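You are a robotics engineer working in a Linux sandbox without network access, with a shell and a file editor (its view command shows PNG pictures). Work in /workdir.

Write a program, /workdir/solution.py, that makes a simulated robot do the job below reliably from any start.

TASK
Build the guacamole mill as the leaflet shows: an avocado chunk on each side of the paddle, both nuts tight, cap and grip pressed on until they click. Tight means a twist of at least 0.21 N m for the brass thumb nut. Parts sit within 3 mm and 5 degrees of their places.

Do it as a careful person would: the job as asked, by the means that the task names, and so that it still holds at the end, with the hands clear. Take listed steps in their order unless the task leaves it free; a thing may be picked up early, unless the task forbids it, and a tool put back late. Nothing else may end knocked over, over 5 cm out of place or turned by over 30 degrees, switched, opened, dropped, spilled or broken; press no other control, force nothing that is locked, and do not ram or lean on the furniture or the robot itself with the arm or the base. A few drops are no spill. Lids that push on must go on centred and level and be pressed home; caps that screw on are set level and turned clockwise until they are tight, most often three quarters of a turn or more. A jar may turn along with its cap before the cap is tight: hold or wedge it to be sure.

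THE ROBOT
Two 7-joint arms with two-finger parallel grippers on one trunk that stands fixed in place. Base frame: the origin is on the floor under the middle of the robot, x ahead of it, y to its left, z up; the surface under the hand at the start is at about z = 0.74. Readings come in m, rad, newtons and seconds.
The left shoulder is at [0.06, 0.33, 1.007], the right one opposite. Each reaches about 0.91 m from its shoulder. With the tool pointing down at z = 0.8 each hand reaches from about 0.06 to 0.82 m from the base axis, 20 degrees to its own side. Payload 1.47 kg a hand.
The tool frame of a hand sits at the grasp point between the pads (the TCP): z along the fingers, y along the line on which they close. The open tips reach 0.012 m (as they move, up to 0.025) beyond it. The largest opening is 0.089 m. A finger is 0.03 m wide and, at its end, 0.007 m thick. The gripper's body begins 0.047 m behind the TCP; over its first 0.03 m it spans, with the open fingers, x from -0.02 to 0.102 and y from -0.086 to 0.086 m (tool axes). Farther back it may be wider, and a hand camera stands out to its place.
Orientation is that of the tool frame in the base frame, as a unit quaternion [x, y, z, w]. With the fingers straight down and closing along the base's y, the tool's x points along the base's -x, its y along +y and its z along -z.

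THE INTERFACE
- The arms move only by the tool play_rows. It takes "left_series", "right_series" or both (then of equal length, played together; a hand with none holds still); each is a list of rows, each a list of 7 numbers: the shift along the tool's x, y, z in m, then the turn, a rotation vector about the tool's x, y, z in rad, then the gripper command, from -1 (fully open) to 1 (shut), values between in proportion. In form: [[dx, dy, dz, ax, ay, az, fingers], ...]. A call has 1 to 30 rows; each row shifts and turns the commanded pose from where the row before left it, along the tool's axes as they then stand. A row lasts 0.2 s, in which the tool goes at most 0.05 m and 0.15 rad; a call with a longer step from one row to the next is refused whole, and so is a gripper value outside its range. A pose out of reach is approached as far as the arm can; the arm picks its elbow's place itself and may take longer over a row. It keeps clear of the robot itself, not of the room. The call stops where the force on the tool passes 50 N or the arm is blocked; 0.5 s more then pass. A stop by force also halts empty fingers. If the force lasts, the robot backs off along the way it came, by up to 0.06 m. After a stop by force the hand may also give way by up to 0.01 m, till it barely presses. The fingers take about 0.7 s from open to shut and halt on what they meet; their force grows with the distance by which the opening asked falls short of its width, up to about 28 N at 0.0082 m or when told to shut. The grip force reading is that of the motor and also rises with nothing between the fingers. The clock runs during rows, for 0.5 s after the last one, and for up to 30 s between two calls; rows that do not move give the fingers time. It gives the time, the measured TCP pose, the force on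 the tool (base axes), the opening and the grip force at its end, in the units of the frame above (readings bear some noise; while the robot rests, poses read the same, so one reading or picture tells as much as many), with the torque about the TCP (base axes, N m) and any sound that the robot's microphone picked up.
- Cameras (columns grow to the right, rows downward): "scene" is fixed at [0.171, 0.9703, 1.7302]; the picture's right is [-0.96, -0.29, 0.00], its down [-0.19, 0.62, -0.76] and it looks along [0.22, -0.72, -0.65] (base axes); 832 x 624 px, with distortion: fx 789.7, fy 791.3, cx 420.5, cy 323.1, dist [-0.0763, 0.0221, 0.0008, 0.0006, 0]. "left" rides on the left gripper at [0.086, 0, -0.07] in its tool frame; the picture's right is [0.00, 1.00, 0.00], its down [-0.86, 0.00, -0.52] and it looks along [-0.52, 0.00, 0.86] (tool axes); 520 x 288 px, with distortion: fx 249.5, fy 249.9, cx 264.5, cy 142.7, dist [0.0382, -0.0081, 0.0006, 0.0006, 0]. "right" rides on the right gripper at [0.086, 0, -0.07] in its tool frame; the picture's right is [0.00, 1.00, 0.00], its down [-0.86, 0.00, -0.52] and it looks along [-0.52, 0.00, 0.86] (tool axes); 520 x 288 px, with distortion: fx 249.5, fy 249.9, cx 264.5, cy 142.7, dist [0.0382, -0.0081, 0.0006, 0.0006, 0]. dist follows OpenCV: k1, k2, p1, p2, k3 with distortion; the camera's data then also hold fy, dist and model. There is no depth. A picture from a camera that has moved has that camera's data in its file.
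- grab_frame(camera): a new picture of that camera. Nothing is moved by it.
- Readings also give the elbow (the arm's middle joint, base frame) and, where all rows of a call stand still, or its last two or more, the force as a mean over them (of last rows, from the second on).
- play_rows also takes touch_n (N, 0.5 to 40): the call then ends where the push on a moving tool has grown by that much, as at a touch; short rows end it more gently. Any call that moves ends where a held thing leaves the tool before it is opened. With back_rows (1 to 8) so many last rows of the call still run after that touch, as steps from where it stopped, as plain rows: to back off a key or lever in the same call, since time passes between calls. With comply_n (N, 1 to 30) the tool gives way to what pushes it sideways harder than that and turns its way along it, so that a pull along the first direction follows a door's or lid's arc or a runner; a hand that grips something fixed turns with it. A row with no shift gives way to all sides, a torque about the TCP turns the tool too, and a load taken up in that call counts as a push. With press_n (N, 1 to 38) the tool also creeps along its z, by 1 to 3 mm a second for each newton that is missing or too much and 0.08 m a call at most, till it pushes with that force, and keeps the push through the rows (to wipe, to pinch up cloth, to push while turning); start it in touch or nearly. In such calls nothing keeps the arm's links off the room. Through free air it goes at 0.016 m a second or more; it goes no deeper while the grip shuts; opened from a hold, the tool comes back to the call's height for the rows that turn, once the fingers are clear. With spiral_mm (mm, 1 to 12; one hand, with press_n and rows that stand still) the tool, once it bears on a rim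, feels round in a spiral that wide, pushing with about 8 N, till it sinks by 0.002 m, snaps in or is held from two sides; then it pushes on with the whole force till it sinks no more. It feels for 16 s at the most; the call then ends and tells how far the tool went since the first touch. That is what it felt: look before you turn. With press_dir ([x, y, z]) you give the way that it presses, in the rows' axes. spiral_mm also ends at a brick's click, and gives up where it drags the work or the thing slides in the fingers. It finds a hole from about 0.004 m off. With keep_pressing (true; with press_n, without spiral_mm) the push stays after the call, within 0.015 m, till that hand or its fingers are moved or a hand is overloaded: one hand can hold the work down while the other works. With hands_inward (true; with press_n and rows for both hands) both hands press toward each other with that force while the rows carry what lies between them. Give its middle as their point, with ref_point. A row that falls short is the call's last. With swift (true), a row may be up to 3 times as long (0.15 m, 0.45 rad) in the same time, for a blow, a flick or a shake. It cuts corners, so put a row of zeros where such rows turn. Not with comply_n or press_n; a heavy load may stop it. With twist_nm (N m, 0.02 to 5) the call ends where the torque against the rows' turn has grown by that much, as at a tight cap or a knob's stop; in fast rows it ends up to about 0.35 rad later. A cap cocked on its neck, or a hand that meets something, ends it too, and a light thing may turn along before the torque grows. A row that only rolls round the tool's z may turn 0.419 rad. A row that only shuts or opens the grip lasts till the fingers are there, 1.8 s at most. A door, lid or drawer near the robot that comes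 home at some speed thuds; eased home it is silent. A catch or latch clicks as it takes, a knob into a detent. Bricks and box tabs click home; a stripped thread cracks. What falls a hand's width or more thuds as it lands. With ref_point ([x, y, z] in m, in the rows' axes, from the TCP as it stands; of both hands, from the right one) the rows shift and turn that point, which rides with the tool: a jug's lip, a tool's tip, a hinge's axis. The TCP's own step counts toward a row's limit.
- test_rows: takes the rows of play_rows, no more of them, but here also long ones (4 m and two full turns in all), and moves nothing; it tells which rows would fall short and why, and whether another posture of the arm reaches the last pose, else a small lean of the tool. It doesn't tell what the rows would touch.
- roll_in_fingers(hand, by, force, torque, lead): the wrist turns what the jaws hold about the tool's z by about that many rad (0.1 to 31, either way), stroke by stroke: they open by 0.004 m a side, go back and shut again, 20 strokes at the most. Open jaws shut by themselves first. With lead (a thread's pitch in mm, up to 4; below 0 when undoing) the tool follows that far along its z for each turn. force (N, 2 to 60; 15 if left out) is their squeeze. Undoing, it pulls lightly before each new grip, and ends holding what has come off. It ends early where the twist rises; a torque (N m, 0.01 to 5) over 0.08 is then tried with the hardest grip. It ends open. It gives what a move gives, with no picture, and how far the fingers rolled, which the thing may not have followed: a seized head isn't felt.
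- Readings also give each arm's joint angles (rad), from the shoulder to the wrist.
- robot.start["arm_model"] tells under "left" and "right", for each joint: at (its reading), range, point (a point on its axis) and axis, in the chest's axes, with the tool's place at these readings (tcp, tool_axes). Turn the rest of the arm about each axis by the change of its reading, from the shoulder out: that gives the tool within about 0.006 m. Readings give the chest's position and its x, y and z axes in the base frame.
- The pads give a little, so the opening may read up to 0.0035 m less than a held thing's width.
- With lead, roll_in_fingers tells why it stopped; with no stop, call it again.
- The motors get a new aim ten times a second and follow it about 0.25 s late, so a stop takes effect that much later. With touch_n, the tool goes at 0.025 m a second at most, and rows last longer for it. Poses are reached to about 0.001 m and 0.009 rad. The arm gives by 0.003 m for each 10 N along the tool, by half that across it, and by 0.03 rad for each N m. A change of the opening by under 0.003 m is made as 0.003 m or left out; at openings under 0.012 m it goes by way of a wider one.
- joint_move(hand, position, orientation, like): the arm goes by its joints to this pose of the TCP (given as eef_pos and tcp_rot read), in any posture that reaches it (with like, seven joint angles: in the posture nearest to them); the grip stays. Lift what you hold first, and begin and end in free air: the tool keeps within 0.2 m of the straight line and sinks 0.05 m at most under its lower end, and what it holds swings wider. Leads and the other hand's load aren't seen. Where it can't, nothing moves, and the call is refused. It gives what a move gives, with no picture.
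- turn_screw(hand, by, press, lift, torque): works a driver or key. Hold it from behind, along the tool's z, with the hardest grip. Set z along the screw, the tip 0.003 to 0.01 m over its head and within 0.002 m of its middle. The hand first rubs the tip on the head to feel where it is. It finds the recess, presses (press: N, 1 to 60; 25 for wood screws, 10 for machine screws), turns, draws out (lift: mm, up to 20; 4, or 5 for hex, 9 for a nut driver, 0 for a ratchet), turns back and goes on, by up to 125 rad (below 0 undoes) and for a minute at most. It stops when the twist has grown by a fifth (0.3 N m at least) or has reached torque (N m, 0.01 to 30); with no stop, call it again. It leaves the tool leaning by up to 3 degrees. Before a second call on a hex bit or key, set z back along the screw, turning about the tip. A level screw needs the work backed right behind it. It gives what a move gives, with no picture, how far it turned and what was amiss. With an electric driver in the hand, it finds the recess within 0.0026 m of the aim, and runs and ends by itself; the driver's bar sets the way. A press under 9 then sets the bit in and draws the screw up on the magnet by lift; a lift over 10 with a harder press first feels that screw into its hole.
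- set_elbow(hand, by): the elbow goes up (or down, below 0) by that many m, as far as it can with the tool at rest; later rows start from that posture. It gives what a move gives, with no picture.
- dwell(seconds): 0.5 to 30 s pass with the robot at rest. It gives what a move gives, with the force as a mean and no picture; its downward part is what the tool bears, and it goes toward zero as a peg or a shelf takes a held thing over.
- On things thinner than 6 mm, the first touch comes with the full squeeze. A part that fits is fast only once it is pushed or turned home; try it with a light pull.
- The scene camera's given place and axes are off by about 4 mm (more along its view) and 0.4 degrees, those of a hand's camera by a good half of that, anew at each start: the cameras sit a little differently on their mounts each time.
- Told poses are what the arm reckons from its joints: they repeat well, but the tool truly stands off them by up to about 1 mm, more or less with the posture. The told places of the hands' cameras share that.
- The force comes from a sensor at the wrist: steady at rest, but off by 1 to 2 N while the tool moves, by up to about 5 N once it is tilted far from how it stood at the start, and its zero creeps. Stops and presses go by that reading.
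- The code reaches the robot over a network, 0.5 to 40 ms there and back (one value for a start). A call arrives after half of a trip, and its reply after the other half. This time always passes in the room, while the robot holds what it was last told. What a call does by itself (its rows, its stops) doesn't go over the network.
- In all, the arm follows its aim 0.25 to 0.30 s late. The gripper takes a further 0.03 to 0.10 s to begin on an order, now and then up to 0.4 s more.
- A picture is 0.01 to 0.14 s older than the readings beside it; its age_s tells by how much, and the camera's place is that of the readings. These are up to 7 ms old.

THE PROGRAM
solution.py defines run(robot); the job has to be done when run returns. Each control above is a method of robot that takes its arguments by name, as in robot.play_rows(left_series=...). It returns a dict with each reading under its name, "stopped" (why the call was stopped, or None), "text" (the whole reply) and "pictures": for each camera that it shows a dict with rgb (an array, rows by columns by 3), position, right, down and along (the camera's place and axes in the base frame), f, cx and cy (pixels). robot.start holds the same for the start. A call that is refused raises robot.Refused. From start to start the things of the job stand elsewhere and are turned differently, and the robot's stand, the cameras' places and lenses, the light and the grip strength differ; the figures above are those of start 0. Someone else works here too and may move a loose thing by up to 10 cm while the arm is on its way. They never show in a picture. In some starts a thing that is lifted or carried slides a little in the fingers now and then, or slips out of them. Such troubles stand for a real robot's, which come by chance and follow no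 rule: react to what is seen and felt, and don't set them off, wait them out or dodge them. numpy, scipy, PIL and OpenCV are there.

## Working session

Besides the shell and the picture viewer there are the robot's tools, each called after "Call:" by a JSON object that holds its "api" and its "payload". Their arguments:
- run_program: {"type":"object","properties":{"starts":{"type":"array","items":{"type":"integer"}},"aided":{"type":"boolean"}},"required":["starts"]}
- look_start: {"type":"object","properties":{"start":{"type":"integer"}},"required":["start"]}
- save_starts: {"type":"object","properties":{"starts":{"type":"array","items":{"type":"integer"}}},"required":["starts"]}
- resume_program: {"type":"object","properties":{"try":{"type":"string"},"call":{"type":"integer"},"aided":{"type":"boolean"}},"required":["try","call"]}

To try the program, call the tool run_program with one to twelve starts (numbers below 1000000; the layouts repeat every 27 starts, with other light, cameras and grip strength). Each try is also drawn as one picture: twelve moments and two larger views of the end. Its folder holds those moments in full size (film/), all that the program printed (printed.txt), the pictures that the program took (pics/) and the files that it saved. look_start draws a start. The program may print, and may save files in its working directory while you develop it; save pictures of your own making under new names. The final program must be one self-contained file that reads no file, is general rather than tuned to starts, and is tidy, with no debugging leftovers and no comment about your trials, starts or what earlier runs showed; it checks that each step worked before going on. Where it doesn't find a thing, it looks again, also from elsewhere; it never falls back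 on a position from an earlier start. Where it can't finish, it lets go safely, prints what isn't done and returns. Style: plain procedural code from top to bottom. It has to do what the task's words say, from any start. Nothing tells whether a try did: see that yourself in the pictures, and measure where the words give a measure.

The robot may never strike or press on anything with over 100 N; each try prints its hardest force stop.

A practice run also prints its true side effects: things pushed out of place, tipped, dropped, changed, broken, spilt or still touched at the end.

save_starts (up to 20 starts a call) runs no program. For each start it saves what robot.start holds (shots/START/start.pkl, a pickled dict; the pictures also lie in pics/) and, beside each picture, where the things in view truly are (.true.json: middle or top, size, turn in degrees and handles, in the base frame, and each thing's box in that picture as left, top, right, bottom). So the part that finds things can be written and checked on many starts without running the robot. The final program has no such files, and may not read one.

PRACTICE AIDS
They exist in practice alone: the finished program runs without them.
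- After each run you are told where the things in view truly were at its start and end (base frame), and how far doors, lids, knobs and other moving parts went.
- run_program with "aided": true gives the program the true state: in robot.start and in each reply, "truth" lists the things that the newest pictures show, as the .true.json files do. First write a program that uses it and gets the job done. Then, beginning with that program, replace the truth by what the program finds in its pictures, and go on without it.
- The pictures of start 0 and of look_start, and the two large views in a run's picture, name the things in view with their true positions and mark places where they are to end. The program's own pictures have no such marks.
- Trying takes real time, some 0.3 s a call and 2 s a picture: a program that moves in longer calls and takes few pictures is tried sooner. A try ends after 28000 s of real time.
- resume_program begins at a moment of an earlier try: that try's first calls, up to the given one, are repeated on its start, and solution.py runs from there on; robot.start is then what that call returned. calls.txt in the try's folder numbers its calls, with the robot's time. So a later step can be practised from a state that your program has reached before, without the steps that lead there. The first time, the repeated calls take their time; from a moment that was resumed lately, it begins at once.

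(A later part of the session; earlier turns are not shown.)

```bash
cd /workdir; sed -n 1,330p dev/70_steps.py
```

```text
# ---------------------------------------------------------------- taking a part

def sharpest_rest(kind, spot, views):
    """Of all the ways in which a small part may rest at a spot, the one whose outline follows the edges most closely."""
    poses = [resting(kind, spot, heading, lean, level) for lean, level in KINDS[kind]['rests']
             for heading in np.arange(12 if lean else 1) * np.pi / 6]
    poses = [settle(kind, pose, views, 4, (6, 3, 2))[0] for pose in poses if can_rest(kind, pose)]
    return max([settle(kind, pose, views, 2, (3, 2))[0] for pose in poses], key=lambda pose: sharpness(kind, pose, views))


def seen_at(kind, spot, views):
    """The loose part of a kind that some new pictures show at rest at a spot, or None."""
    notice(views, afresh=kind)
    log('close look', kind, [(round(p['score'], 2), middle_of(p), round(lean_of(p['pose']))) for p in loose(kind)])
    seen = [part for part in loose(kind) if part['score'] > SURE and np.linalg.norm(middle_of(part) - spot) < 0.025]
    part = max(seen, key=lambda part: part['score'], default=None)
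    if part and kind == 'cap':
        part['pose'] = sharpest_rest(kind, middle_of(part), views)
    return part


def lies_otherwise(part, other):
    """Whether two sightings of a part differ by more than the pictures can mistake."""
    apart = np.degrees(np.arccos(min(abs(part['pose'][:3, 2] @ other['pose'][:3, 2]), 1)))
    return apart > (22 if size_of(part['kind']) < 0.04 else 5) or abs(middle_of(part)[2] - middle_of(other)[2]) > 7 * MM


def rather_askew(kind, spot, views, part):
    """In place of the part seen at rest at a spot, if any: one that leans or lies on something, if that shows much better."""
    to_beat = sharpness(kind, part['pose'], views) + 0.15 if part else 0
    log('to beat', round(to_beat, 2))
    if to_beat < PLAIN:
        forget(part)
        found = [other for other in askew_sightings(kind, views, spot, 0.04)
                 if not part or sharpness(kind, other['pose'], views) > to_beat and lies_otherwise(part, other)]
        part = max(found, key=lambda other: other['score'], default=part)
        log('askew', [(round(p['score'], 2), round(sharpness(kind, p['pose'], views), 2), middle_of(p), round(lean_of(p['pose']))) for p in found])
        take_in([part] if part else [])
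    return part if any(part is other for other in loose(kind)) else None


def brightness(view, pose, points):
    return sample(view['image'].mean(2), project(view, apply(pose, points))[None])


def hole_is_misplaced(kind, pose, view):
    """Whether a picture shows the hole of a lying cap or grip at the other end than was thought."""
    facing = unit(view['eye'][:3, 3] - apply(pose, KINDS[kind]['middle'])) @ pose[:3, 2]
    radius, contrast = {'cap': (0.0045, 0.55), 'grip': (0.0075, 0.78)}[kind]
    face = np.vstack([circle(share * radius, KINDS[kind]['height'] * (facing > 0)) for share in (0.2, 0.45, 0.75, 1)])
    dark, bright = np.percentile(brightness(view, pose, face), [10, 75])
    log('hole', kind, 'facing', round(facing, 2), round(dark / bright, 2), round(bright))
    return abs(facing) > 0.3 and (dark < contrast * bright) == (facing > 0)


def right_way_round(part, views):
    """The pose of a part that looks much the same another way round, by what tells the two apart from one end."""
    kind, pose = part['kind'], part['pose']
    view = max(views, key=lambda view: abs(view['eye'][:3, 2] @ pose[:3, 2])) if kind != 'nut' else views[-1]
    end_for_end = pose @ frame(Z * KINDS[kind]['height'], turn(X * np.pi))
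    if kind == 'crank':
        pose = max(pose, pose @ frame(-Y * 0.062, turn(Z * np.pi)), key=lambda pose: brightness(view, pose, PIN_TOP).mean())
    elif kind == 'nut' and abs(pose[2, 2]) > 0.99:
        pose = max(pose, end_for_end, key=lambda pose: settle(kind, pose, [view], 4)[1])
    elif kind in ('cap', 'grip') and lean_of(pose) > 20 and hole_is_misplaced(kind, pose, view):
        pose = end_for_end
    return pose if pose is part['pose'] else settle(kind, pose, views, 3, (5, 3, 2))[0]


def slanting_headings(part):
    """From where to look at a part at a slant: at a nut from its side, at a lying cap or grip from one end."""
    pose = part['pose']
    turns = np.arange(90, 450, 30) if part['kind'] == 'nut' else np.add.outer([0, -15, 15, -30, 30], [0, 180]).ravel()
    small = part['kind'] in ('nut', 'cap', 'grip') and lean_of(pose) > 4
    return np.arctan2(pose[1, 2], pose[0, 2]) + np.radians(turns) if small else None


def close_look(part):
    """Looks from close by at where a loose part was; returns it as it lies now, or None, and the pictures.

    A picture from above does not tell how a small or a doubtful part rests, so these get a slanting one too."""
    kind, spot, size = part['kind'], middle_of(part), size_of(part['kind'])
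    views = [view_of(spot, 0.18 + size / 2, AHEAD if size > 0.2 else None)]
    if part.get('askew'):
        forget(part)
    seen = seen_at(kind, spot, views)
    troubled = part.get('askew') or any(STATE['failed'][kind, hand] for hand in HANDS)
    if (troubled or seen['score'] < PLAIN or size < 0.04) if seen else is_missing(kind):
        spot, first = middle_of(seen or part), dict(seen or {'score': 0})
        views.append(view_of(spot, 0.165 + size / 2, slanting_headings(seen or part), vantages=SLANTING))
        seen = rather_askew(kind, spot, views, seen_at(kind, spot, views))
        if not seen and first['score'] > 0.85 and not troubled:
            seen = first
            take_in([seen])
    if seen:
        seen['pose'] = right_way_round(seen, views)
        log('way round', kind, middle_of(seen), round(lean_of(seen['pose'])), seen['pose'][:3, 2], round(np.degrees(heading_of(seen['pose']))), seen.get('askew'))
    return seen, views


def find(kind, choice=0):
    """Finds a loose part of a kind, a fallen one first, if need be by a search; returns it and some pictures."""
    for shift in (None, (0, 0), (0.06, 0.07), (-0.04, -0.08)):
        if shift:
            search(kind, shift)
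        for _ in range(3):
            known = [part for part in loose(kind) if part['score'] > SURE]
            known.sort(key=lambda part: -1 if part.get('askew') else lean_of(part['pose']))
            part, views = close_look(known[choice % len(known)]) if known else (None, [])
            if part:
                return part, views
    raise Setback(f'no {kind} is to be seen')


def hover_over(part, plan, views):
    """Brings the open hand over a part and looks whether it is still there; returns its pose for the grip."""
    hand, grip, kind = plan['hand'], plan['grip'], part['kind']
    travel(hand, shifted(plan['stand'] @ grip['pose'], Z * HOVER))
    set_opening(hand, plan['opening'])
    if part['placed']:
        return plan['stand']
    view = look(hand)
    guesses = [part['pose']]
    if kind in BATTENS and not part.get('askew'):
        guesses = [shifted(part['pose'], Z * (level - part['pose'][2, 3])) for _, level in KINDS[kind]['rests']]
    pose = max((settle(kind, guess, [view, *views], 2, (6, 3, 2)) for guess in guesses), key=lambda fitted: fitted[1])[0]
    share = fit(kind, pose, [view], (1, 1, 1), (0.3, 0.3, 1), reaches=(4, 3))[1]
    log('hover', kind, round(share, 2), pose[:3, 3] - part['pose'][:3, 3], round(lean_of(pose)))
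    if share < 0.3:
        raise Setback(f'the {kind} is no longer where it was')
    spin = swing(plan['stand'][:3, 2], pose[:3, 2] * np.sign(pose[:3, 2] @ plan['stand'][:3, 2]))
    stand = pose @ inverse(part['pose']) @ plan['stand']
    part['pose'] = pose
    return frame(stand[:3, 3], spin @ plan['stand'][:3, :3]) if KINDS[kind]['turns'] > 2 else stand


def held_pose():
    held = STATE['held']
    return shifted(tool_pose(held['hand']) @ held['pose'], Z * held['higher'])


def tool_for(pose):
    """The tool's pose at which the held part has a pose."""
    return shifted(pose, -Z * STATE['held']['higher']) @ inverse(STATE['held']['pose'])


def check_hold(resting_still=False):
    """Finds in a picture how the held part sits in the fingers, where it may have slid or swung.

    While the part still rests on the bench, this also tells how much higher it is than camera and arm make it out."""
    held = STATE['held']
    view, kind = look(held['hand']), held['part']['kind']
    tool = view['tool']
    pads = apply(tool, Z * (tip_reach(held['width']) - 0.007))
    axes = np.c_[unit(np.cross(tool[:3, 1], Z)), tool[:3, 1], unit(np.cross(np.cross(tool[:3, 1], Z), tool[:3, 1]))]
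    roll = 4 if kind in ('bowl', 'hopper') else 0.4
    before = tool @ held['pose']
    if resting_still:
        fits = [fit(kind, before, [view], (0.3, 0.3, 1.3), (roll, 0.5, 0.4), axes, pads, (5, 3, 2))]
    else:
        fits = [fit(kind, shifted(before, -Z * slid * MM), [view], (0.3, 0.2, 1.5 if slid else 0.6), (roll, 1, 0.4), axes, pads, (5, 3, 2))
                for slid in (0, 3, 6, 9)]
        fits.append(fit(kind, before, [view], (1, 0.3, 4), (roll, 5, 0.6), axes, pads, (16, 10, 6, 3, 2)))
    scores = [sharpness(kind, pose, [view]) - 0.08 * (index > 0) for index, (pose, _) in enumerate(fits)]
    pose, share = fits[np.argmax(scores)]
    log('in hand', round(share, 2), (pose - before)[:3, 3] @ axes, np.degrees(turn_of(pose @ inverse(before)) @ axes).round(1), np.round(scores, 2))
    if kind == 'crank':
        pose = fit('keyhole', pose, [view], (1, 1, 0.01), (0.01, 0.01, 0.01), reaches=(4, 3, 2))[0]
    if resting_still:
        held['higher'] = (before - pose)[2, 3]
    held['pose'] = inverse(tool) @ pose
    return share


def close_softly(hand, width):
    """Closes the fingers on a soft part just so far that they bear on it with a few newtons."""
    for squeeze in SOFT_SQUEEZES:
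        set_opening(hand, width + 3 * MM)
        set_opening(hand, width - squeeze)
        stand_still(hand, 2)
        if reading(hand, 'gripper_force') > 1.5:
            return


def seize(part, plan, views=()):
    """Goes down on a part and closes the fingers on it."""
    hand, grip, kind = plan['hand'], plan['grip'], part['kind']
    STATE['plan'] = plan
    stand = hover_over(part, plan, views)
    goal = stand @ grip['pose']
    go(hand, shifted(goal, Z * min(0.045, STATE['aim'][hand][2, 3] - goal[2, 3])), stride=0.01)
    stopped = move(hand, shifted(goal, Z * 0.02), stride=0.004, touch_n=4) or move(hand, goal, stride=0.003, touch_n=4)
    if stopped and tool_pose(hand)[2, 3] > goal[2, 3] + 2 * MM:
        raise Setback(f'the fingers met something on their way to the {kind}')
    if kind == 'chunk':
        close_softly(hand, grip['width'])
    else:
        set_opening(hand, 0)
    width = float(reading(hand, 'width'))
    if abs(width - grip['width']) > 4.5 * MM or width < 0.7 * MM:
        set_opening(hand, plan['opening'])
        raise Setback(f'the fingers did not close on the {kind} as they should')
    miss = inverse(tool_pose(hand)) @ goal
    in_socket = kind == 'paddle' and lean_of(stand) < 10
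    origin = {'pose': stand, 'short': 0, 'catches': {16 * MM: 0.8 * MM} if in_socket else {}, 'rise': HOVER, 'up': Z,
              **({'place': part['place']} if part['placed'] else {})}
    STATE['held'] = {'hand': hand, 'part': part, 'width': grip['width'], 'from': origin, 'seat': origin, 'higher': 0.0,
                     'pose': frame(miss[:3, 3] * [1, 0, 1], turn(turn_of(miss) * Y)) @ inverse(grip['pose'])}
    part['placed'] = False


def take(part, plan, views=()):
    """Seizes a part and lifts it."""
    seize(part, plan, views)
    check_hold(resting_still=True)
    lift(plan['hand'], 0.012, stride=0.004)
    lift(plan['hand'], HOVER - 0.012)


def is_held():
    """Whether the fingers still bear on what they took; for the soft grip on a chunk, a picture may have to tell."""
    hand, kind = STATE['held']['hand'], STATE['held']['part']['kind']
    return reading(hand, 'width') > 0.5 * MM and (reading(hand, 'gripper_force') > 0.6 or kind == 'chunk' and check_hold() > 0.5)


def check_still_held():
    held = STATE['held']
    if not is_held() or reading(held['hand'], 'width') < held['width'] - 6 * MM:
        raise Setback(f"the {held['part']['kind']} has slipped")


# ---------------------------------------------------------------- setting a part down

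def carry_to(seats):
    """Carries the held part to over the handiest of some seats; returns the seat with the part's pose in it."""
    held = STATE['held']
    hand, kind = held['hand'], held['part']['kind']
    for _ in range(3):
        grip = {'pose': inverse(held['pose']), 'width': held['width']}
        _, seat, tool = best_seat(hand, kind, grip, seats, obstacles(held['part']))
        if seat is None:
            raise Setback(f'there is no room to set the {kind} down as it is held')
        goal = tool @ held['pose']
        travel(hand, shifted(tool, Z * seat['rise']))
        held['seat'] = {**seat, 'pose': goal}
        check_still_held()
        if check_hold() < 0.2:
            raise Setback(f'the {kind} does not sit in the fingers as it should')
        if np.linalg.norm(turn_of(grip['pose'] @ held['pose'])) < 0.06:
            return held['seat']
    raise Setback(f'the {kind} keeps shifting in the fingers')


def on_way_in(seat, height):
    """A part's pose at a height on its way into a seat."""
    return shifted(seat['pose'], seat['up'] * height)


def height_over(seat):
    return held_pose()[2, 3] - seat['pose'][2, 3]


def sink(seat, end, touch):
    """Lowers the held part straight to a height over its seat, slowly where it may catch; returns whether it met something."""
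    hand, height, rows = STATE['held']['hand'], height_over(seat), []
    down, goal = -seat['up'] @ STATE['aim'][hand][:3, :3], shifted(STATE['aim'][hand], seat['up'] * (end - height))
    while height > end + 1e-4:
        near = any(-4 * MM < height - catch < 6 * MM for catch in [*seat['catches'], 0])
        step = min(1.3 * MM if near else 4 * MM, height - end)
        rows.append([*(down * step).tolist(), 0, 0, 0, STATE['fingers'][hand]])
        height -= step
    stopped = play(hand, rows, touch_n=touch)
    note_aim(hand, goal, stopped)
    return bool(stopped)


def push_on_part():
    """The force on the held part, beyond what the tool bore with it in free air."""
    return reading(STATE['held']['hand'], 'ft_force') - STATE['held']['weight']


def peck_in(seat, play_room, lever):
    """Taps the held part down at the likeliest spots not yet tried, till it goes in; its seat then lies there.

    With a lever, the distance from the part's middle at which it has to fit, its turn is searched too."""
    hand, pose = STATE['held']['hand'], held_pose()
    start = shifted(STATE['aim'][hand], Z * (tool_pose(hand) - STATE['aim'][hand])[2, 3])
    axes = np.c_[np.cross(unit(start[:3, 1] * [1, 1, 0]), Z), unit(start[:3, 1] * [1, 1, 0]), Z]
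    across_hole, turned = np.linspace(-4.5, 4.5, 31) * MM, np.linspace(-1.6, 1.6, 9) * MM if lever else [0]
    spots = np.stack(np.meshgrid(across_hole, across_hole, turned), -1).reshape(-1, 3)
    odds = np.exp(-np.linalg.norm(spots / MM / [1.1, 0.75, 0.45], axis=1))
    for _ in range(PECKS):
        spot = spots[odds.argmax()]
        above = nudged(start, pose[:3, 3], axes, [*spot[:2], 2 * MM, 0, 0, spot[2] / (lever or 1)])
        raised = shifted(STATE['aim'][hand], Z * (above[2, 3] - STATE['aim'][hand][2, 3]))
        go(hand, raised, above, above, shifted(above, -Z * 5.5 * MM), stride=0.003)
        check_still_held()
        moved = held_pose()[:3, 3] - pose[:3, 3]
        reached = np.r_[moved @ axes[:, :2], turn_of(held_pose() @ inverse(pose))[2] * lever]
        log('peck', spot * 1000, reached * 1000, round(moved[2] * 1000, 1), push_on_part())
        if push_on_part()[2] < 2.5 or moved[2] < -2.7 * MM:
            seat['pose'] = shifted(seat['pose'], (held_pose() - seat['pose'])[:3, 3] * [1, 1, 0])
            return
        for centre, share in ((reached, 0.8), (spot, 0.3)):
            odds *= 1 - share * np.exp(-(np.linalg.norm(spots - centre, axis=1) / play_room) ** 4)
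    raise Setback(f"the {STATE['held']['part']['kind']} does not find its way in")


def wiggle_down(depth):
    """Lowers the held part in small circles and rocks it a little, past a ledge or a tight spot."""
    hand, centre = STATE['held']['hand'], held_pose()[:3, 3]
    rounds = [(np.cos(row * np.pi / 4), np.sin(row * np.pi / 4), row / 16) for row in range(16)] + [(0, 0, 1)]
    move(hand, *[nudged(STATE['aim'][hand], centre, np.eye(3), [1.3 * MM * x, 1.3 * MM * y, -depth * share, 0.015 * x, 0.015 * y, 0])
                 for x, y, share in rounds], touch_n=12)


def slide_down(seat, end, enough):
    """Lowers the held part toward a height over its seat till it is low enough, and works it in where it catches.

    A part that stays stuck just short of that has slid in the fingers. Returns whether it has come to bear on something."""
    kind, lowest, stalls = STATE['held']['part']['kind'], np.inf, 0
    last_catch = min(seat['catches'], default=-np.inf)
    while stalls < (4 if seat['catches'] else 1):
        on_rods = kind in ON_RODS and height_over(seat) < last_catch - 3 * MM
        touched = sink(seat, end, touch=2.5 if kind == 'chunk' else 9 if on_rods else 4)
        height = height_over(seat)
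        log('height', round(height, 4), held_pose()[:2, 3] - seat['pose'][:2, 3], touched)
        check_still_held()
```

```bash
cd /workdir; sed -n 331,630p dev/70_steps.py; cat dev/75_job.py
```

```text
        if height < enough or stalls and height < min(enough + 6 * MM, last_catch - 5 * MM):
            return touched or push_on_part()[2] > 2.5
        stalls, lowest = (stalls + 1) * (height > lowest - 1.5 * MM), min(lowest, height)
        catch = min(seat['catches'], key=lambda catch: abs(height - catch), default=np.inf)
        on_ledge = kind in ON_RODS and abs((held_pose() - placed('base')[0]['pose'])[2, 3] - ROD_LEDGE) < 3 * MM
        if stalls and abs(height - catch) < 3.5 * MM:
            peck_in(seat, seat['catches'][catch], LEVERS.get(kind, 0) * (catch == last_catch))
        elif stalls > 1 and on_ledge:
            peck_in(seat, 0.7 * MM, LEVERS.get(kind, 0))
        elif stalls and seat['catches']:
            wiggle_down(min(height - end, 0.006))
    raise Setback(f'the {kind} does not go into its place')


def line_up(seat, height):
    """Lowers the held part to a height over its seat in short steps, and takes up what the arm strays from its aim."""
    hand = STATE['held']['hand']
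    for rest in (0.004, 0.002, 0):
        go(hand, on_way_in(seat, height + rest) @ inverse(held_pose()) @ STATE['aim'][hand], stride=0.002)
        log('line', held_pose()[:3, 3] - seat['pose'][:3, 3], np.degrees(turn_of(held_pose() @ inverse(seat['pose']))))


def is_on_rod():
    """Whether something holds the spacer in the fingers from the side."""
    hand, along = STATE['held']['hand'], placed('base')[0]['pose'][:3, 1]
    start = STATE['aim'][hand]
    for way in (2, -2, 3.5, -3.5):
        if np.linalg.norm(push_on_part()[:2]) > 1.3:
            break
        go(hand, shifted(start, along * way * MM), stride=0.002)
    held_aside = np.linalg.norm(push_on_part()[:2]) > 1.3
    log('rod', push_on_part(), way)
    if STATE['aim'][hand] is not start:
        go(hand, start, stride=0.002)
    return held_aside


def lower_into(seat):
    """Lowers the held part into its seat. The bridge goes onto the paddle's shaft first, and with it to the rods."""
    held = STATE['held']
    hand, kind, top = held['hand'], held['part']['kind'], max([0.002, *seat['catches']])
    go(hand, *[tool_for(on_way_in(seat, top + height)) for height in (0.016, 0.01)], stride=0.004, touch_n=8)
    held['weight'] = reading(hand, 'ft_force')
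    if 'place' not in seat:
        slide_down(seat, 0 if seat['short'] else -2.5 * MM, 5 * MM)
        return
    line_up(seat, top + 3 * MM)
    if kind == 'bridge':
        to_rods = (placed('deck')[0]['pose'] - seat['pose'])[:3, 3] * [1, 1, 0]
        slide_down(seat, 0.043, 0.045)
        line_up(seat, 0.037)
        slide_down(seat, 0.0315, 0.033)
        go(hand, shifted(STATE['aim'][hand], to_rods), stride=0.001)
    end = 0 if seat['short'] else 2 * MM if kind == 'grip' else -6 * MM
    borne = slide_down(seat, end, LOW_ENOUGH.get(kind, 3.5) * MM)
    if end < 0 and not borne or 'spacer' in kind and not is_on_rod():
        raise Setback(f'the {kind} meets nothing where it should go')
    if kind == 'nut' and height_over(seat) < 3 * MM:
        raise Setback('the nut slides down the rod without taking its thread')


def hang_crank():
    """Gives the crank, once it is in the mill, the lean with which it hangs there; cap and grip go with it."""
    for crank in placed('crank'):
        sag = CRANK_SAGS[any(cap.get('fast') for cap in placed('cap'))]
        crank['pose'] = frame(crank['pose'][:3, 3], turn(Z * heading_of(crank['pose'])) @ turn(X * sag))
        for part in placed('grip') + placed('cap'):
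            part['pose'] = places(part['kind'])[0]


def let_go(seat):
    """Opens the fingers a little and draws the hand straight up."""
    held = STATE['held']
    hand, part, pose = held['hand'], held['part'], held_pose()
    felt = is_held() and not seat['short'] and part['kind'] not in ('nut', 'cap', 'grip')
    set_opening(hand, release_opening(held['width']))
    part['pose'] = frame([*pose[:2, 3], seat['pose'][2, 3] - seat['short']], seat['pose'][:3, :3] @ turn(-Y * seat.get('tilt', 0)))
    part.update(placed='place' in seat, place=seat.get('place'), score=1.0, hand=hand, felt=felt, home=False)
    STATE.update(held=None, plan=None)
    hang_crank()
    lift(hand, 0.02, stride=0.005)
    lift(hand, max(seat['rise'] - 0.02, 0.001), stride=0.02)


def set_aside(part):
    """Moves a loose part to a free spot where it is easy to take."""
    found, views = close_look(part)
    plan = found and plan_aside(found)
    if not plan:
        raise Setback(f"there is no way to move the {part['kind']} aside")
    log('aside', part['kind'], plan['hand'], round(plan['cost'], 2), plan['opening'])
    take(found, plan, views)
    seat = carry_to(plan['seats'])
    lower_into(seat)
    let_go(seat)


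def draw_out():
    """Raises the held part out of the seat for which it was meant, with a wiggle where it binds."""
    hand, seat = STATE['held']['hand'], STATE['held']['seat']
    for _ in range(5):
        rest = seat['rise'] - height_over(seat)
        if rest < 2 * MM or not move(hand, shifted(STATE['aim'][hand], seat['up'] * rest), stride=0.004, touch_n=6):
            return
        wiggle_down(-0.006)


def put_back():
    """Returns the held part to where it was taken."""
    held = STATE['held']
    hand, seat = held['hand'], held['from']
    draw_out()
    check_hold()
    if np.linalg.norm((held_pose() - seat['pose'])[:2, 3]) > 0.005:
        travel(hand, tool_for(shifted(seat['pose'], Z * HOVER)))
    go(hand, tool_for(shifted(seat['pose'], Z * 0.025)), stride=0.008)
    held['weight'] = reading(hand, 'ft_force')
    attempt(slide_down, seat, -MM, 5 * MM)
    let_go(seat)


# ---------------------------------------------------------------- making parts fast

def clicked():
    return 'snap' in STATE['heard'] or 'click' in STATE['heard']


def roll(hand, turns, pitch):
    """Turns the nut between the fingers; returns whether the twist has risen to that of a tight nut."""
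    reply = command('roll_in_fingers', hand=hand, by=float(turns * 2 * np.pi), force=20, torque=TIGHT, lead=pitch / MM)
    STATE['aim'][hand], stopped = tool_pose(hand), reply['stopped'] or ''
    if 'nothing' in stopped:
        raise Setback('the nut is not between the fingers')
    return 'twist' in stopped


def screw_down(seat):
    """Turns the held nut down its thread till it is tight; one that binds early is backed off and started anew."""
    hand, backed_off = STATE['held']['hand'], False
    for _ in range(8):
        turns = height_over(seat) / THREAD
        tight = roll(hand, np.clip(turns + 0.3, 1.5, 4.9), THREAD if turns > 0.5 else 0.01 * THREAD)
        log('screwed', round(height_over(seat), 4))
        peek(hand)
        if tight and (height_over(seat) < 2.5 * MM or backed_off):
            return
        if tight:
            backed_off = True
            roll(hand, -1, -THREAD)
    raise Setback('the nut does not get tight')


def press_home():
    """Presses the held cap down till it clicks."""
    hand = STATE['held']['hand']
    for force in (13, 20, 30):
        if not clicked():
            stand_still(hand, 3, press_n=force, press_dir=(-tool_pose(hand)[2, :3]).tolist())
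    if not clicked():
        raise Setback('the cap does not click')


def straighten(seat):
    """Turns the held crank to and fro through its play, which brings it and the paddle in line with the bridge."""
    hand, pose = STATE['held']['hand'], held_pose()
    heading = wrap(heading_of(placed('bridge')[0]['pose']), np.pi)
    off = heading - heading_of(pose)
    go(hand, *[nudged(STATE['aim'][hand], pose[:3, 3], np.eye(3), [0, 0, 0, 0, 0, off + side * np.copysign(CRANK_PLAY, off)])
               for side in (1, -1, 0)], stride=0.001)
    seat['pose'][:3, :3] = placed('paddle')[0]['pose'][:3, :3] = turn(Z * heading)


def fasten(seat):
    """Screws down the held nut, straightens the held crank or presses on the held cap."""
    part = STATE['held']['part']
    if part['kind'] == 'nut':
        screw_down(seat)
    elif part['kind'] == 'crank':
        straighten(seat)
    elif part['kind'] == 'cap':
        press_home()
    part['fast'] = part['kind'] == 'nut' or clicked()


def plan_squeeze():
    """The hand and the level tool pose with one finger under the crank's end and the other well over the grip."""
    place, points = places('grip')[0], obstacles(*placed('crank'), *placed('grip'))
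    wide, narrow = SQUEEZE_OPENINGS[[0, -1]]
    ways = [turn(Z * np.radians(heading)) @ place[:3, 0] for heading in (0, -10, 10, -20, 20, -30, 30, -40, 40)]
    lows = [frame(apply(place, [0, aside, 0.014]) - way * (tip_reach(narrow) - 0.007), np.c_[np.cross(up, way), up, way])
            for way in ways for aside in (0.005, 0.008) for up in (Z, -Z)]
    goals = [shifted(low, Z * (wide - narrow) / 2) for low in lows]
    gaps = np.array([min(gap_to(points, pose @ frame(-Z * back), hand_boxes(opening))
                         for pose, opening in ((low, narrow), (goal, wide)) for back in (0, 0.01, 0.02)) for low, goal in zip(lows, goals)])
    plans = []
    for rank, hand in enumerate(HANDS):
        costs = judge(hand, [goal @ frame(-Z * 0.05) for goal in goals], [wide], obstacles(), 0.04)
        costs[(gaps < MM) | ~postures(hand, lows)[1]] = np.inf
        costs += np.arange(len(goals)) / 30 + rank
        plans.append((costs.min(), hand, goals[costs.argmin()]))
    cost, hand, goal = min(plans, key=lambda plan: plan[0])
    if not np.isfinite(cost):
        raise Setback('no hand gets round the end of the crank')
    return hand, goal


def squeeze_grip(part):
    """Presses the grip onto its pin between two fingers, since the crank would give way to a push from above."""
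    part['home'] = placed('crank')[0]['home'] = False
    hand, goal = plan_squeeze()
    travel(hand, goal @ frame(-Z * 0.05))
    set_opening(hand, SQUEEZE_OPENINGS[0])
    go(hand, goal @ frame(-Z * 0.027), stride=0.008)
    go(hand, shifted(STATE['aim'][hand], Z * (goal[2, 3] - tool_pose(hand)[2, 3])))
    STATE['heard'] = ''
    if not move(hand, STATE['aim'][hand] @ frame(Z * 0.027), stride=0.003, touch_n=2.5):
        peek(hand)
        for before, opening in zip(SQUEEZE_OPENINGS, SQUEEZE_OPENINGS[1:]):
            set_opening(hand, opening)
            lift(hand, (opening - before) / 2)
        set_opening(hand, 0)
        stand_still(hand, 3)
        peek(hand)
        set_opening(hand, SQUEEZE_OPENINGS[-1])
    go(hand, STATE['aim'][hand] @ frame(-Z * 0.05), stride=0.005)
    part['fast'] = clicked()
    if not part['fast']:
        raise Setback('the grip does not click')


# ---------------------------------------------------------------- looking at the mill

def uncovered(part, view):
    """A picture with the outlines of the parts that sit over a placed part."""
    later = [*PLACES][['base', *PLACES].index(part['kind']):]
    above = [other for kind in later if kind not in ('paddle', 'sieve') for other in placed(kind)]
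    return {**view, 'hidden': [outline(view, corners(body_of(other)))[3] for other in above]}


def carry_along(part, pose):
    """Gives a placed part a new pose. The plates go with the rods, so all that is built moves with them;
    cap and grip move with the crank."""
    change = pose @ inverse(part['pose'])
    along = ['base', *PLACES] if part['kind'] in ('base', 'deck', 'bridge') else ['cap', 'grip'] * (part['kind'] == 'crank')
    for other in STATE['parts']:
        if other is part or other['placed'] and other['kind'] in along:
            other['pose'] = change @ other['pose']


def measure(part, view):
    """Finds where a placed part sits; returns the share of its outline that shows."""
    spin = 4 if KINDS[part['kind']]['turns'] < 3 else 0.01
    if part['kind'] == 'paddle' and placed('bridge'):
        pose, share = fit('shaft', part['pose'], [view], (2, 2, 0.01), (0.01, 0.01, 0.01), reaches=(5, 3, 2))
    else:
        doubt = [uncovered(part, view)], (3, 3, 0.2), (0.02, 0.02, spin)
        pose, share = fit(part['kind'], part['pose'], *doubt, reaches=(8, 5, 3, 2))
        if share < 0.4 and part['kind'] in ('paddle', 'crank'):
            guesses = [nudged(part['pose'], part['pose'][:3, 3], np.eye(3), np.r_[np.zeros(5), np.radians(angle)])
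                       for angle in range(-176, 180, 8)]
            turned = max((fit(part['kind'], guess, *doubt) for guess in guesses), key=lambda fitted: fitted[1])
            pose, share = turned if turned[1] > share + 0.2 else (pose, share)
    log('measure', part['kind'], round(share, 2), pose[:3, 3], pose[:3, 3] - part['pose'][:3, 3], round(np.degrees(heading_of(pose)), 1))
    if share > SEEN:
        carry_along(part, pose)
        part['seen by'] = view['hand']
    return share


def find_mill_again(plate, view):
    """Searches a picture for the mill's big plate round where it was. A part that was let go last may have stayed behind."""
    fresh = [(part, part['pose']) for part in placed('bowl') + placed('chunk') if not part['home']]
    shifts, doubt, found = np.linspace(-0.105, 0.105, 7), ((20, 20, 0.2), (0.02, 0.02, 8)), [(plate['pose'], 0.45)]
    guesses = [nudged(plate['pose'], plate['pose'][:3, 3], np.eye(3), [x, y, 0, 0, 0, spin])
               for x in shifts for y in shifts for spin in np.radians(np.linspace(-48, 48, 9))]
    rough = [fit(plate['kind'], guess, [view], *doubt, reaches=(16, 6)) for guess in guesses]
    for guess, _ in sorted(rough, key=lambda fitted: -fitted[1])[:30]:
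        carry_along(plate, guess)
        found.append(fit(plate['kind'], guess, [uncovered(plate, view)], *doubt))
    carry_along(plate, max(found, key=lambda fitted: fitted[1])[0])
    log('mill again', round(max(f[1] for f in found), 2), plate['pose'][:3, 3] - found[0][0][:3, 3], round(np.degrees(heading_of(plate['pose'])), 1))
    for part, before in fresh:
        part['pose'] = max(part['pose'], before, key=lambda pose: fit(part['kind'], pose, [view], (3, 3, 1), (1, 1, 3))[1])


def inspect(hand, kinds, heading=0):
    """Looks at the mill from above; measures its plates, the paddle or the crank, and the placed parts of some kinds."""
    plate = (placed('deck') or placed('base'))[0]
    for count in range(3):
        view = view_of(apply((placed('bridge') or [plate])[0]['pose'], Z * 0.02), 0.22, heading + AHEAD, hand)
        plate['score'] = measure(plate, view)
        if plate['score'] > 0.55:
            break
        if count == 2:
            raise Setback('the mill is not to be seen where it was')
        find_mill_again(plate, view_of(apply(plate['pose'], Z * 0.02), 0.36, count * np.pi / 2 + AHEAD, hand))
    kinds = {*kinds, 'bridge', 'crank' if placed('crank') else 'paddle'} - {plate['kind']}
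    for kind in sorted(kinds, key=['base', 'bridge', *PLACES].index):
        for part in placed(kind):
            part['score'] = measure(part, view)


# ---------------------------------------------------------------- the steps

def put_in(kind, choice):
    """Brings a loose part of a kind to its place, or first makes that possible."""
    part, views = find(kind, choice)
    plan = plan_pick(part, GRIPS[kind], free_seats(kind))
    if plan is None:
        return set_aside(in_the_way(part) or part)
    log('plan', plan['hand'], round(plan['cost'], 2), plan['opening'], 'tool lean %.0f' % (180 - lean_of(plan['stand'] @ plan['grip']['pose'])))
    guide = PLACES[kind][0]
    if placed(guide)[0].get('seen by') != plan['hand']:
        inspect(plan['hand'], [guide])
    take(part, plan, views)
    install(carry_to(free_seats(kind)))


def install(seat):
    STATE['heard'] = ''
    lower_into(seat)
    fasten(seat)
    let_go(seat)


def put_right(part):
    """Takes hold of a part in the mill again: a nut, the crank or the cap to work it there, another to set it down better."""
    kind = part['kind']
    seats = [seat for seat in free_seats(kind, part) if seat['place'] == part['place']]
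    plan = plan_pick(part, GRIPS[kind], seats)
    part['mended'] = part.get('mended', 0) + 1
    if plan is None and kind in ('nut', 'cap'):
        raise Setback(f'there is no way to take hold of the {kind} again')
    if plan is None:
        print(f'The {kind} stays a little off its place.')
        part['home'] = True
    elif kind in ('nut', 'crank', 'cap'):
        seize(part, plan)
        STATE['heard'], STATE['held']['seat'] = '', seats[0]
        fasten(seats[0])
        let_go(seats[0])
    else:
        take(part, plan)
        install(carry_to(seats))


def is_astray(part):
    """Whether a part that nothing guides into its place sits too far off it."""
    place = places(part['kind'])[part['place']]
    turned = abs(wrap(heading_of(part['pose']) - heading_of(place), np.pi)) * (KINDS[part['kind']]['turns'] < 3)
    off = np.linalg.norm(part['pose'][:2, 3] - place[:2, 3])
    log('off', part['kind'], round(off, 4), round(np.degrees(turned), 1))
    most_off, most_turned = {'bowl': (2.8, 9), 'paddle': (9, 3), 'chunk': (4, 8), 'crank': (9, 2.5)}.get(part['kind'], (15, 90))
    return off > most_off * MM or turned > np.radians(most_turned)


def lies_elsewhere(part):
    """Looks over the bench for a part that does not show in its place."""
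    kind, count = part['kind'], len(loose(part['kind']))
    forget(part)
    search(kind)
    if sum(other['score'] > SURE for other in loose(kind)) > count:
        return True
    STATE['parts'] = [other for other in STATE['parts'] if other['placed'] or other['score'] > SURE] + [part]
    return False


def review(part):
    """Looks at a part that was let go in the mill, and does what it still needs."""
    kind = part['kind']
    inspect(part['hand'], [kind])
    if part['score'] < SEEN and not (part['felt'] or part.get('fast')):
        inspect(part['hand'], [kind], heading=np.pi / 2)
        if part['score'] < SEEN and lies_elsewhere(part):
            return
    if not part.get('fast') and (kind in ('nut', 'cap') or is_astray(part) and part.get('mended', 0) < 2):
        put_right(part)
    else:
        part['home'] = True


def advance(kind, choice):
    """Does the next thing that the step for a kind of part needs."""
    waiting = [part for part in placed(kind) if not part['home']]
    if waiting:
        review(waiting[0])
    elif kind == 'grip' and placed(kind):
        squeeze_grip(placed(kind)[0])
    elif kind == 'deck' and (part := under_deck()):
        set_aside(part)
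    else:
        put_in(kind, choice)


def look_for_fallen(part, spot):
    """Finds a part again that left the fingers at a spot: under that spot, or else anywhere on the bench."""
    STATE.update(held=None, plan=None)
    forget(part)
    attempt(search_round, part['kind'], np.array([*spot[:2], BOARD_TOP + 0.04]))
    if is_missing(part['kind']):
        search(part['kind'])


def recover():
    """After a setback: returns what a hand still holds, gives up what it has lost, and doubts the mill's place."""
    held, plan = STATE['held'], STATE['plan']
    if plan:
        plan['grip']['cost'] += 1
        STATE['failed'][plan['kind'], plan['hand']] += 1
    for part in STATE['parts']:
        part.pop('seen by', None)
    if held and is_held():
        put_back()
    elif held:
        seat = held['seat']
        off = held_pose()[:3, 3] - seat['pose'][:3, 3]
        if 'place' in seat and np.linalg.norm(off[:2]) < 5 * MM and off[2] < max([0.012, *seat['catches']]):
            let_go(seat)
        else:
            look_for_fallen(held['part'], held_pose()[:3, 3])
    STATE.update(held=None, plan=None)


def undone():
    """The kinds of parts that are not yet all home, in the leaflet's order. The grip is pressed on once the cap holds the crank."""
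    if 'pop' in STATE['heard']:
        STATE['heard'] = ''
        for part in placed('cap'):
            part.update(fast=False, home=False)
    kinds = [kind for kind in PLACES if sum(part['home'] for part in placed(kind)) < KINDS[kind]['count']]
    return kinds + [part['kind'] for part in placed('grip') if part['home'] and not part.get('fast')]


def attempt(action, *arguments):
    """Does something; returns whether it went without a setback."""
    try:
        action(*arguments)
        return True
    except (Setback, ValueError, cv2.error) as setback:
        print(f'Setback: {setback}.')
        log('SETBACK', setback, '' if isinstance(setback, Setback) else _tb.format_exc())
        peek('right')
        peek('left')
        return False


def run(robot):
    get_ready(robot)
    tries, setbacks = collections.Counter(), collections.Counter()
    ready = attempt(take_stock)
    while ready and undone():
        kind = undone()[0]
        tries[kind] += 1
        STATE['least gap'] = (1.5 if tries[kind] < 8 and setbacks[kind] < 3 else 0.6) * MM
        if tries[kind] > 28 or setbacks[kind] > 9:
            break
        log(checkpoint(kind))
        if STATE['held'] or not attempt(advance, kind, setbacks[kind]):
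            setbacks[kind] += 1
            attempt(recover)
    if STATE['held']:
        attempt(recover)
    for hand in HANDS if ready else ():
        attempt(travel, hand, PARKED[hand])
    print(f"Not done: {', '.join(undone())}." if undone() else 'The mill is built.')
```

```bash
cd /workdir; grep -n SETBACK runs/033_*/log.txt | cut -c1-200; echo; grep -n "out of reach" runs/033_start335/log.txt | head -5 | cut -c1-700
```

```text
runs/033_start324/log.txt:640: 753.4 SETBACK the right hand was stopped in row 4 (right hand): the held thing left the tool; the commanded pose is now the measured one 
runs/033_start324/log.txt:682: 790.6 SETBACK the short spacer is no longer where it was 
runs/033_start325/log.txt:1186:1566.9 SETBACK there is no way to move the cap aside 
runs/033_start331/log.txt:795: 890.3 SETBACK there is no way to move the nut aside 
runs/033_start331/log.txt:819: 917.0 SETBACK there is no way to move the nut aside 
runs/033_start335/log.txt:338: 400.9 SETBACK the left hand was stopped (left hand): the held thing left the tool; the commanded pose is now the measured one 
runs/033_start335/log.txt:1088:1482.4 SETBACK the fingers did not close on the grip as they should 
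runs/033_start335/log.txt:1131:1534.2 SETBACK the fingers did not close on the grip as they should 
runs/033_start335/log.txt:1168:1571.4 SETBACK the grip is no longer where it was 
runs/033_start335/log.txt:1212:1625.8 SETBACK the fingers did not close on the grip as they should 
runs/033_start335/log.txt:1249:1664.8 SETBACK the grip is no longer where it was 
runs/033_start338/log.txt:934:1155.8 SETBACK the right hand was stopped in row 4 (right hand): the held thing left the tool; the commanded pose is now the measured one 
runs/033_start342/log.txt:83:  90.8 SETBACK there is no room to set the long spacer down as it is held 
runs/033_start342/log.txt:117: 139.6 SETBACK there is no way to move the long spacer aside 
runs/033_start342/log.txt:159: 193.0 SETBACK there is no room to set the long spacer down as it is held 
runs/033_start346/log.txt:254: 268.9 SETBACK the fingers did not close on the long spacer as they should 
runs/033_start346/log.txt:278: 299.8 SETBACK the fingers did not close on the long spacer as they should 
runs/033_start346/log.txt:711: 817.8 SETBACK the right hand was stopped in row 12 (right hand): the held thing left the tool; the commanded pose is now the measured one 
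runs/033_start346/log.txt:729: 838.1 SETBACK the chunk does not go into its place 
runs/033_start346/log.txt:1188:1548.7 SETBACK there is no way to move the grip aside 
runs/033_start346/log.txt:1222:1597.1 SETBACK there is no way to move the grip aside 
runs/033_start346/log.txt:1256:1645.4 SETBACK there is no way to move the grip aside 
runs/033_start346/log.txt:1447:1866.8 SETBACK the right hand was short of its goal 
runs/033_start346/log.txt:1515:1955.3 SETBACK the right hand was short of its goal 
runs/033_start346/log.txt:1583:2046.4 SETBACK the right hand was short of its goal 

1078:1467.0 #655 play l  [ 0.2762 -0.1822  0.9209] F [0.8, -0.5, 0.3] T [0.03, 0.12, 0.08] w 0.0304 0.0  {'left hand out of reach, approached as far as the arm can': 'row 6 (row 6: the arm would meet the other arm; short by 0.022 m and 0.0 rad)'}
1082:1468.8 #658 play l  [ 0.2764 -0.1834  0.9209] F [0.7, -0.7, 0.3] T [0.05, 0.11, 0.1] w 0.0483 0.1  {'left hand out of reach, approached as far as the arm can': 'row 1 (row 1: the arm would meet the other arm; short by 0.009 m and 0.0 rad)'}
1083:1469.5 #659 play l {'touch_n': 4} [ 0.2764 -0.1834  0.9209] F [0.8, -0.6, 0.4] T [0.04, 0.13, 0.09] w 0.0483 0.0  {'left hand out of reach, approached as far as the arm can': 'row 1 (row 1: the arm would meet the other arm; short by 0.004 m and 0.0 rad)'}
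1122:1519.8 #681 play l  [ 0.2755 -0.1833  0.9219] F [0.6, -0.4, 0.6] T [0.02, 0.12, 0.06] w 0.0476 0.1  {'left hand out of reach, approached as far as the arm can': 'row 6 (row 6: the arm would meet the other arm; short by 0.023 m and 0.0 rad)'}
1125:1520.6 #683 play l  [ 0.276  -0.1832  0.922 ] F [0.7, -0.3, 0.5] T [0.01, 0.12, 0.05] w 0.0476 0.0  {'left hand out of reach, approached as far as the arm can': 'row 1 (row 1: the arm would meet the other arm; short by 0.009 m and 0.0 rad)'}
```

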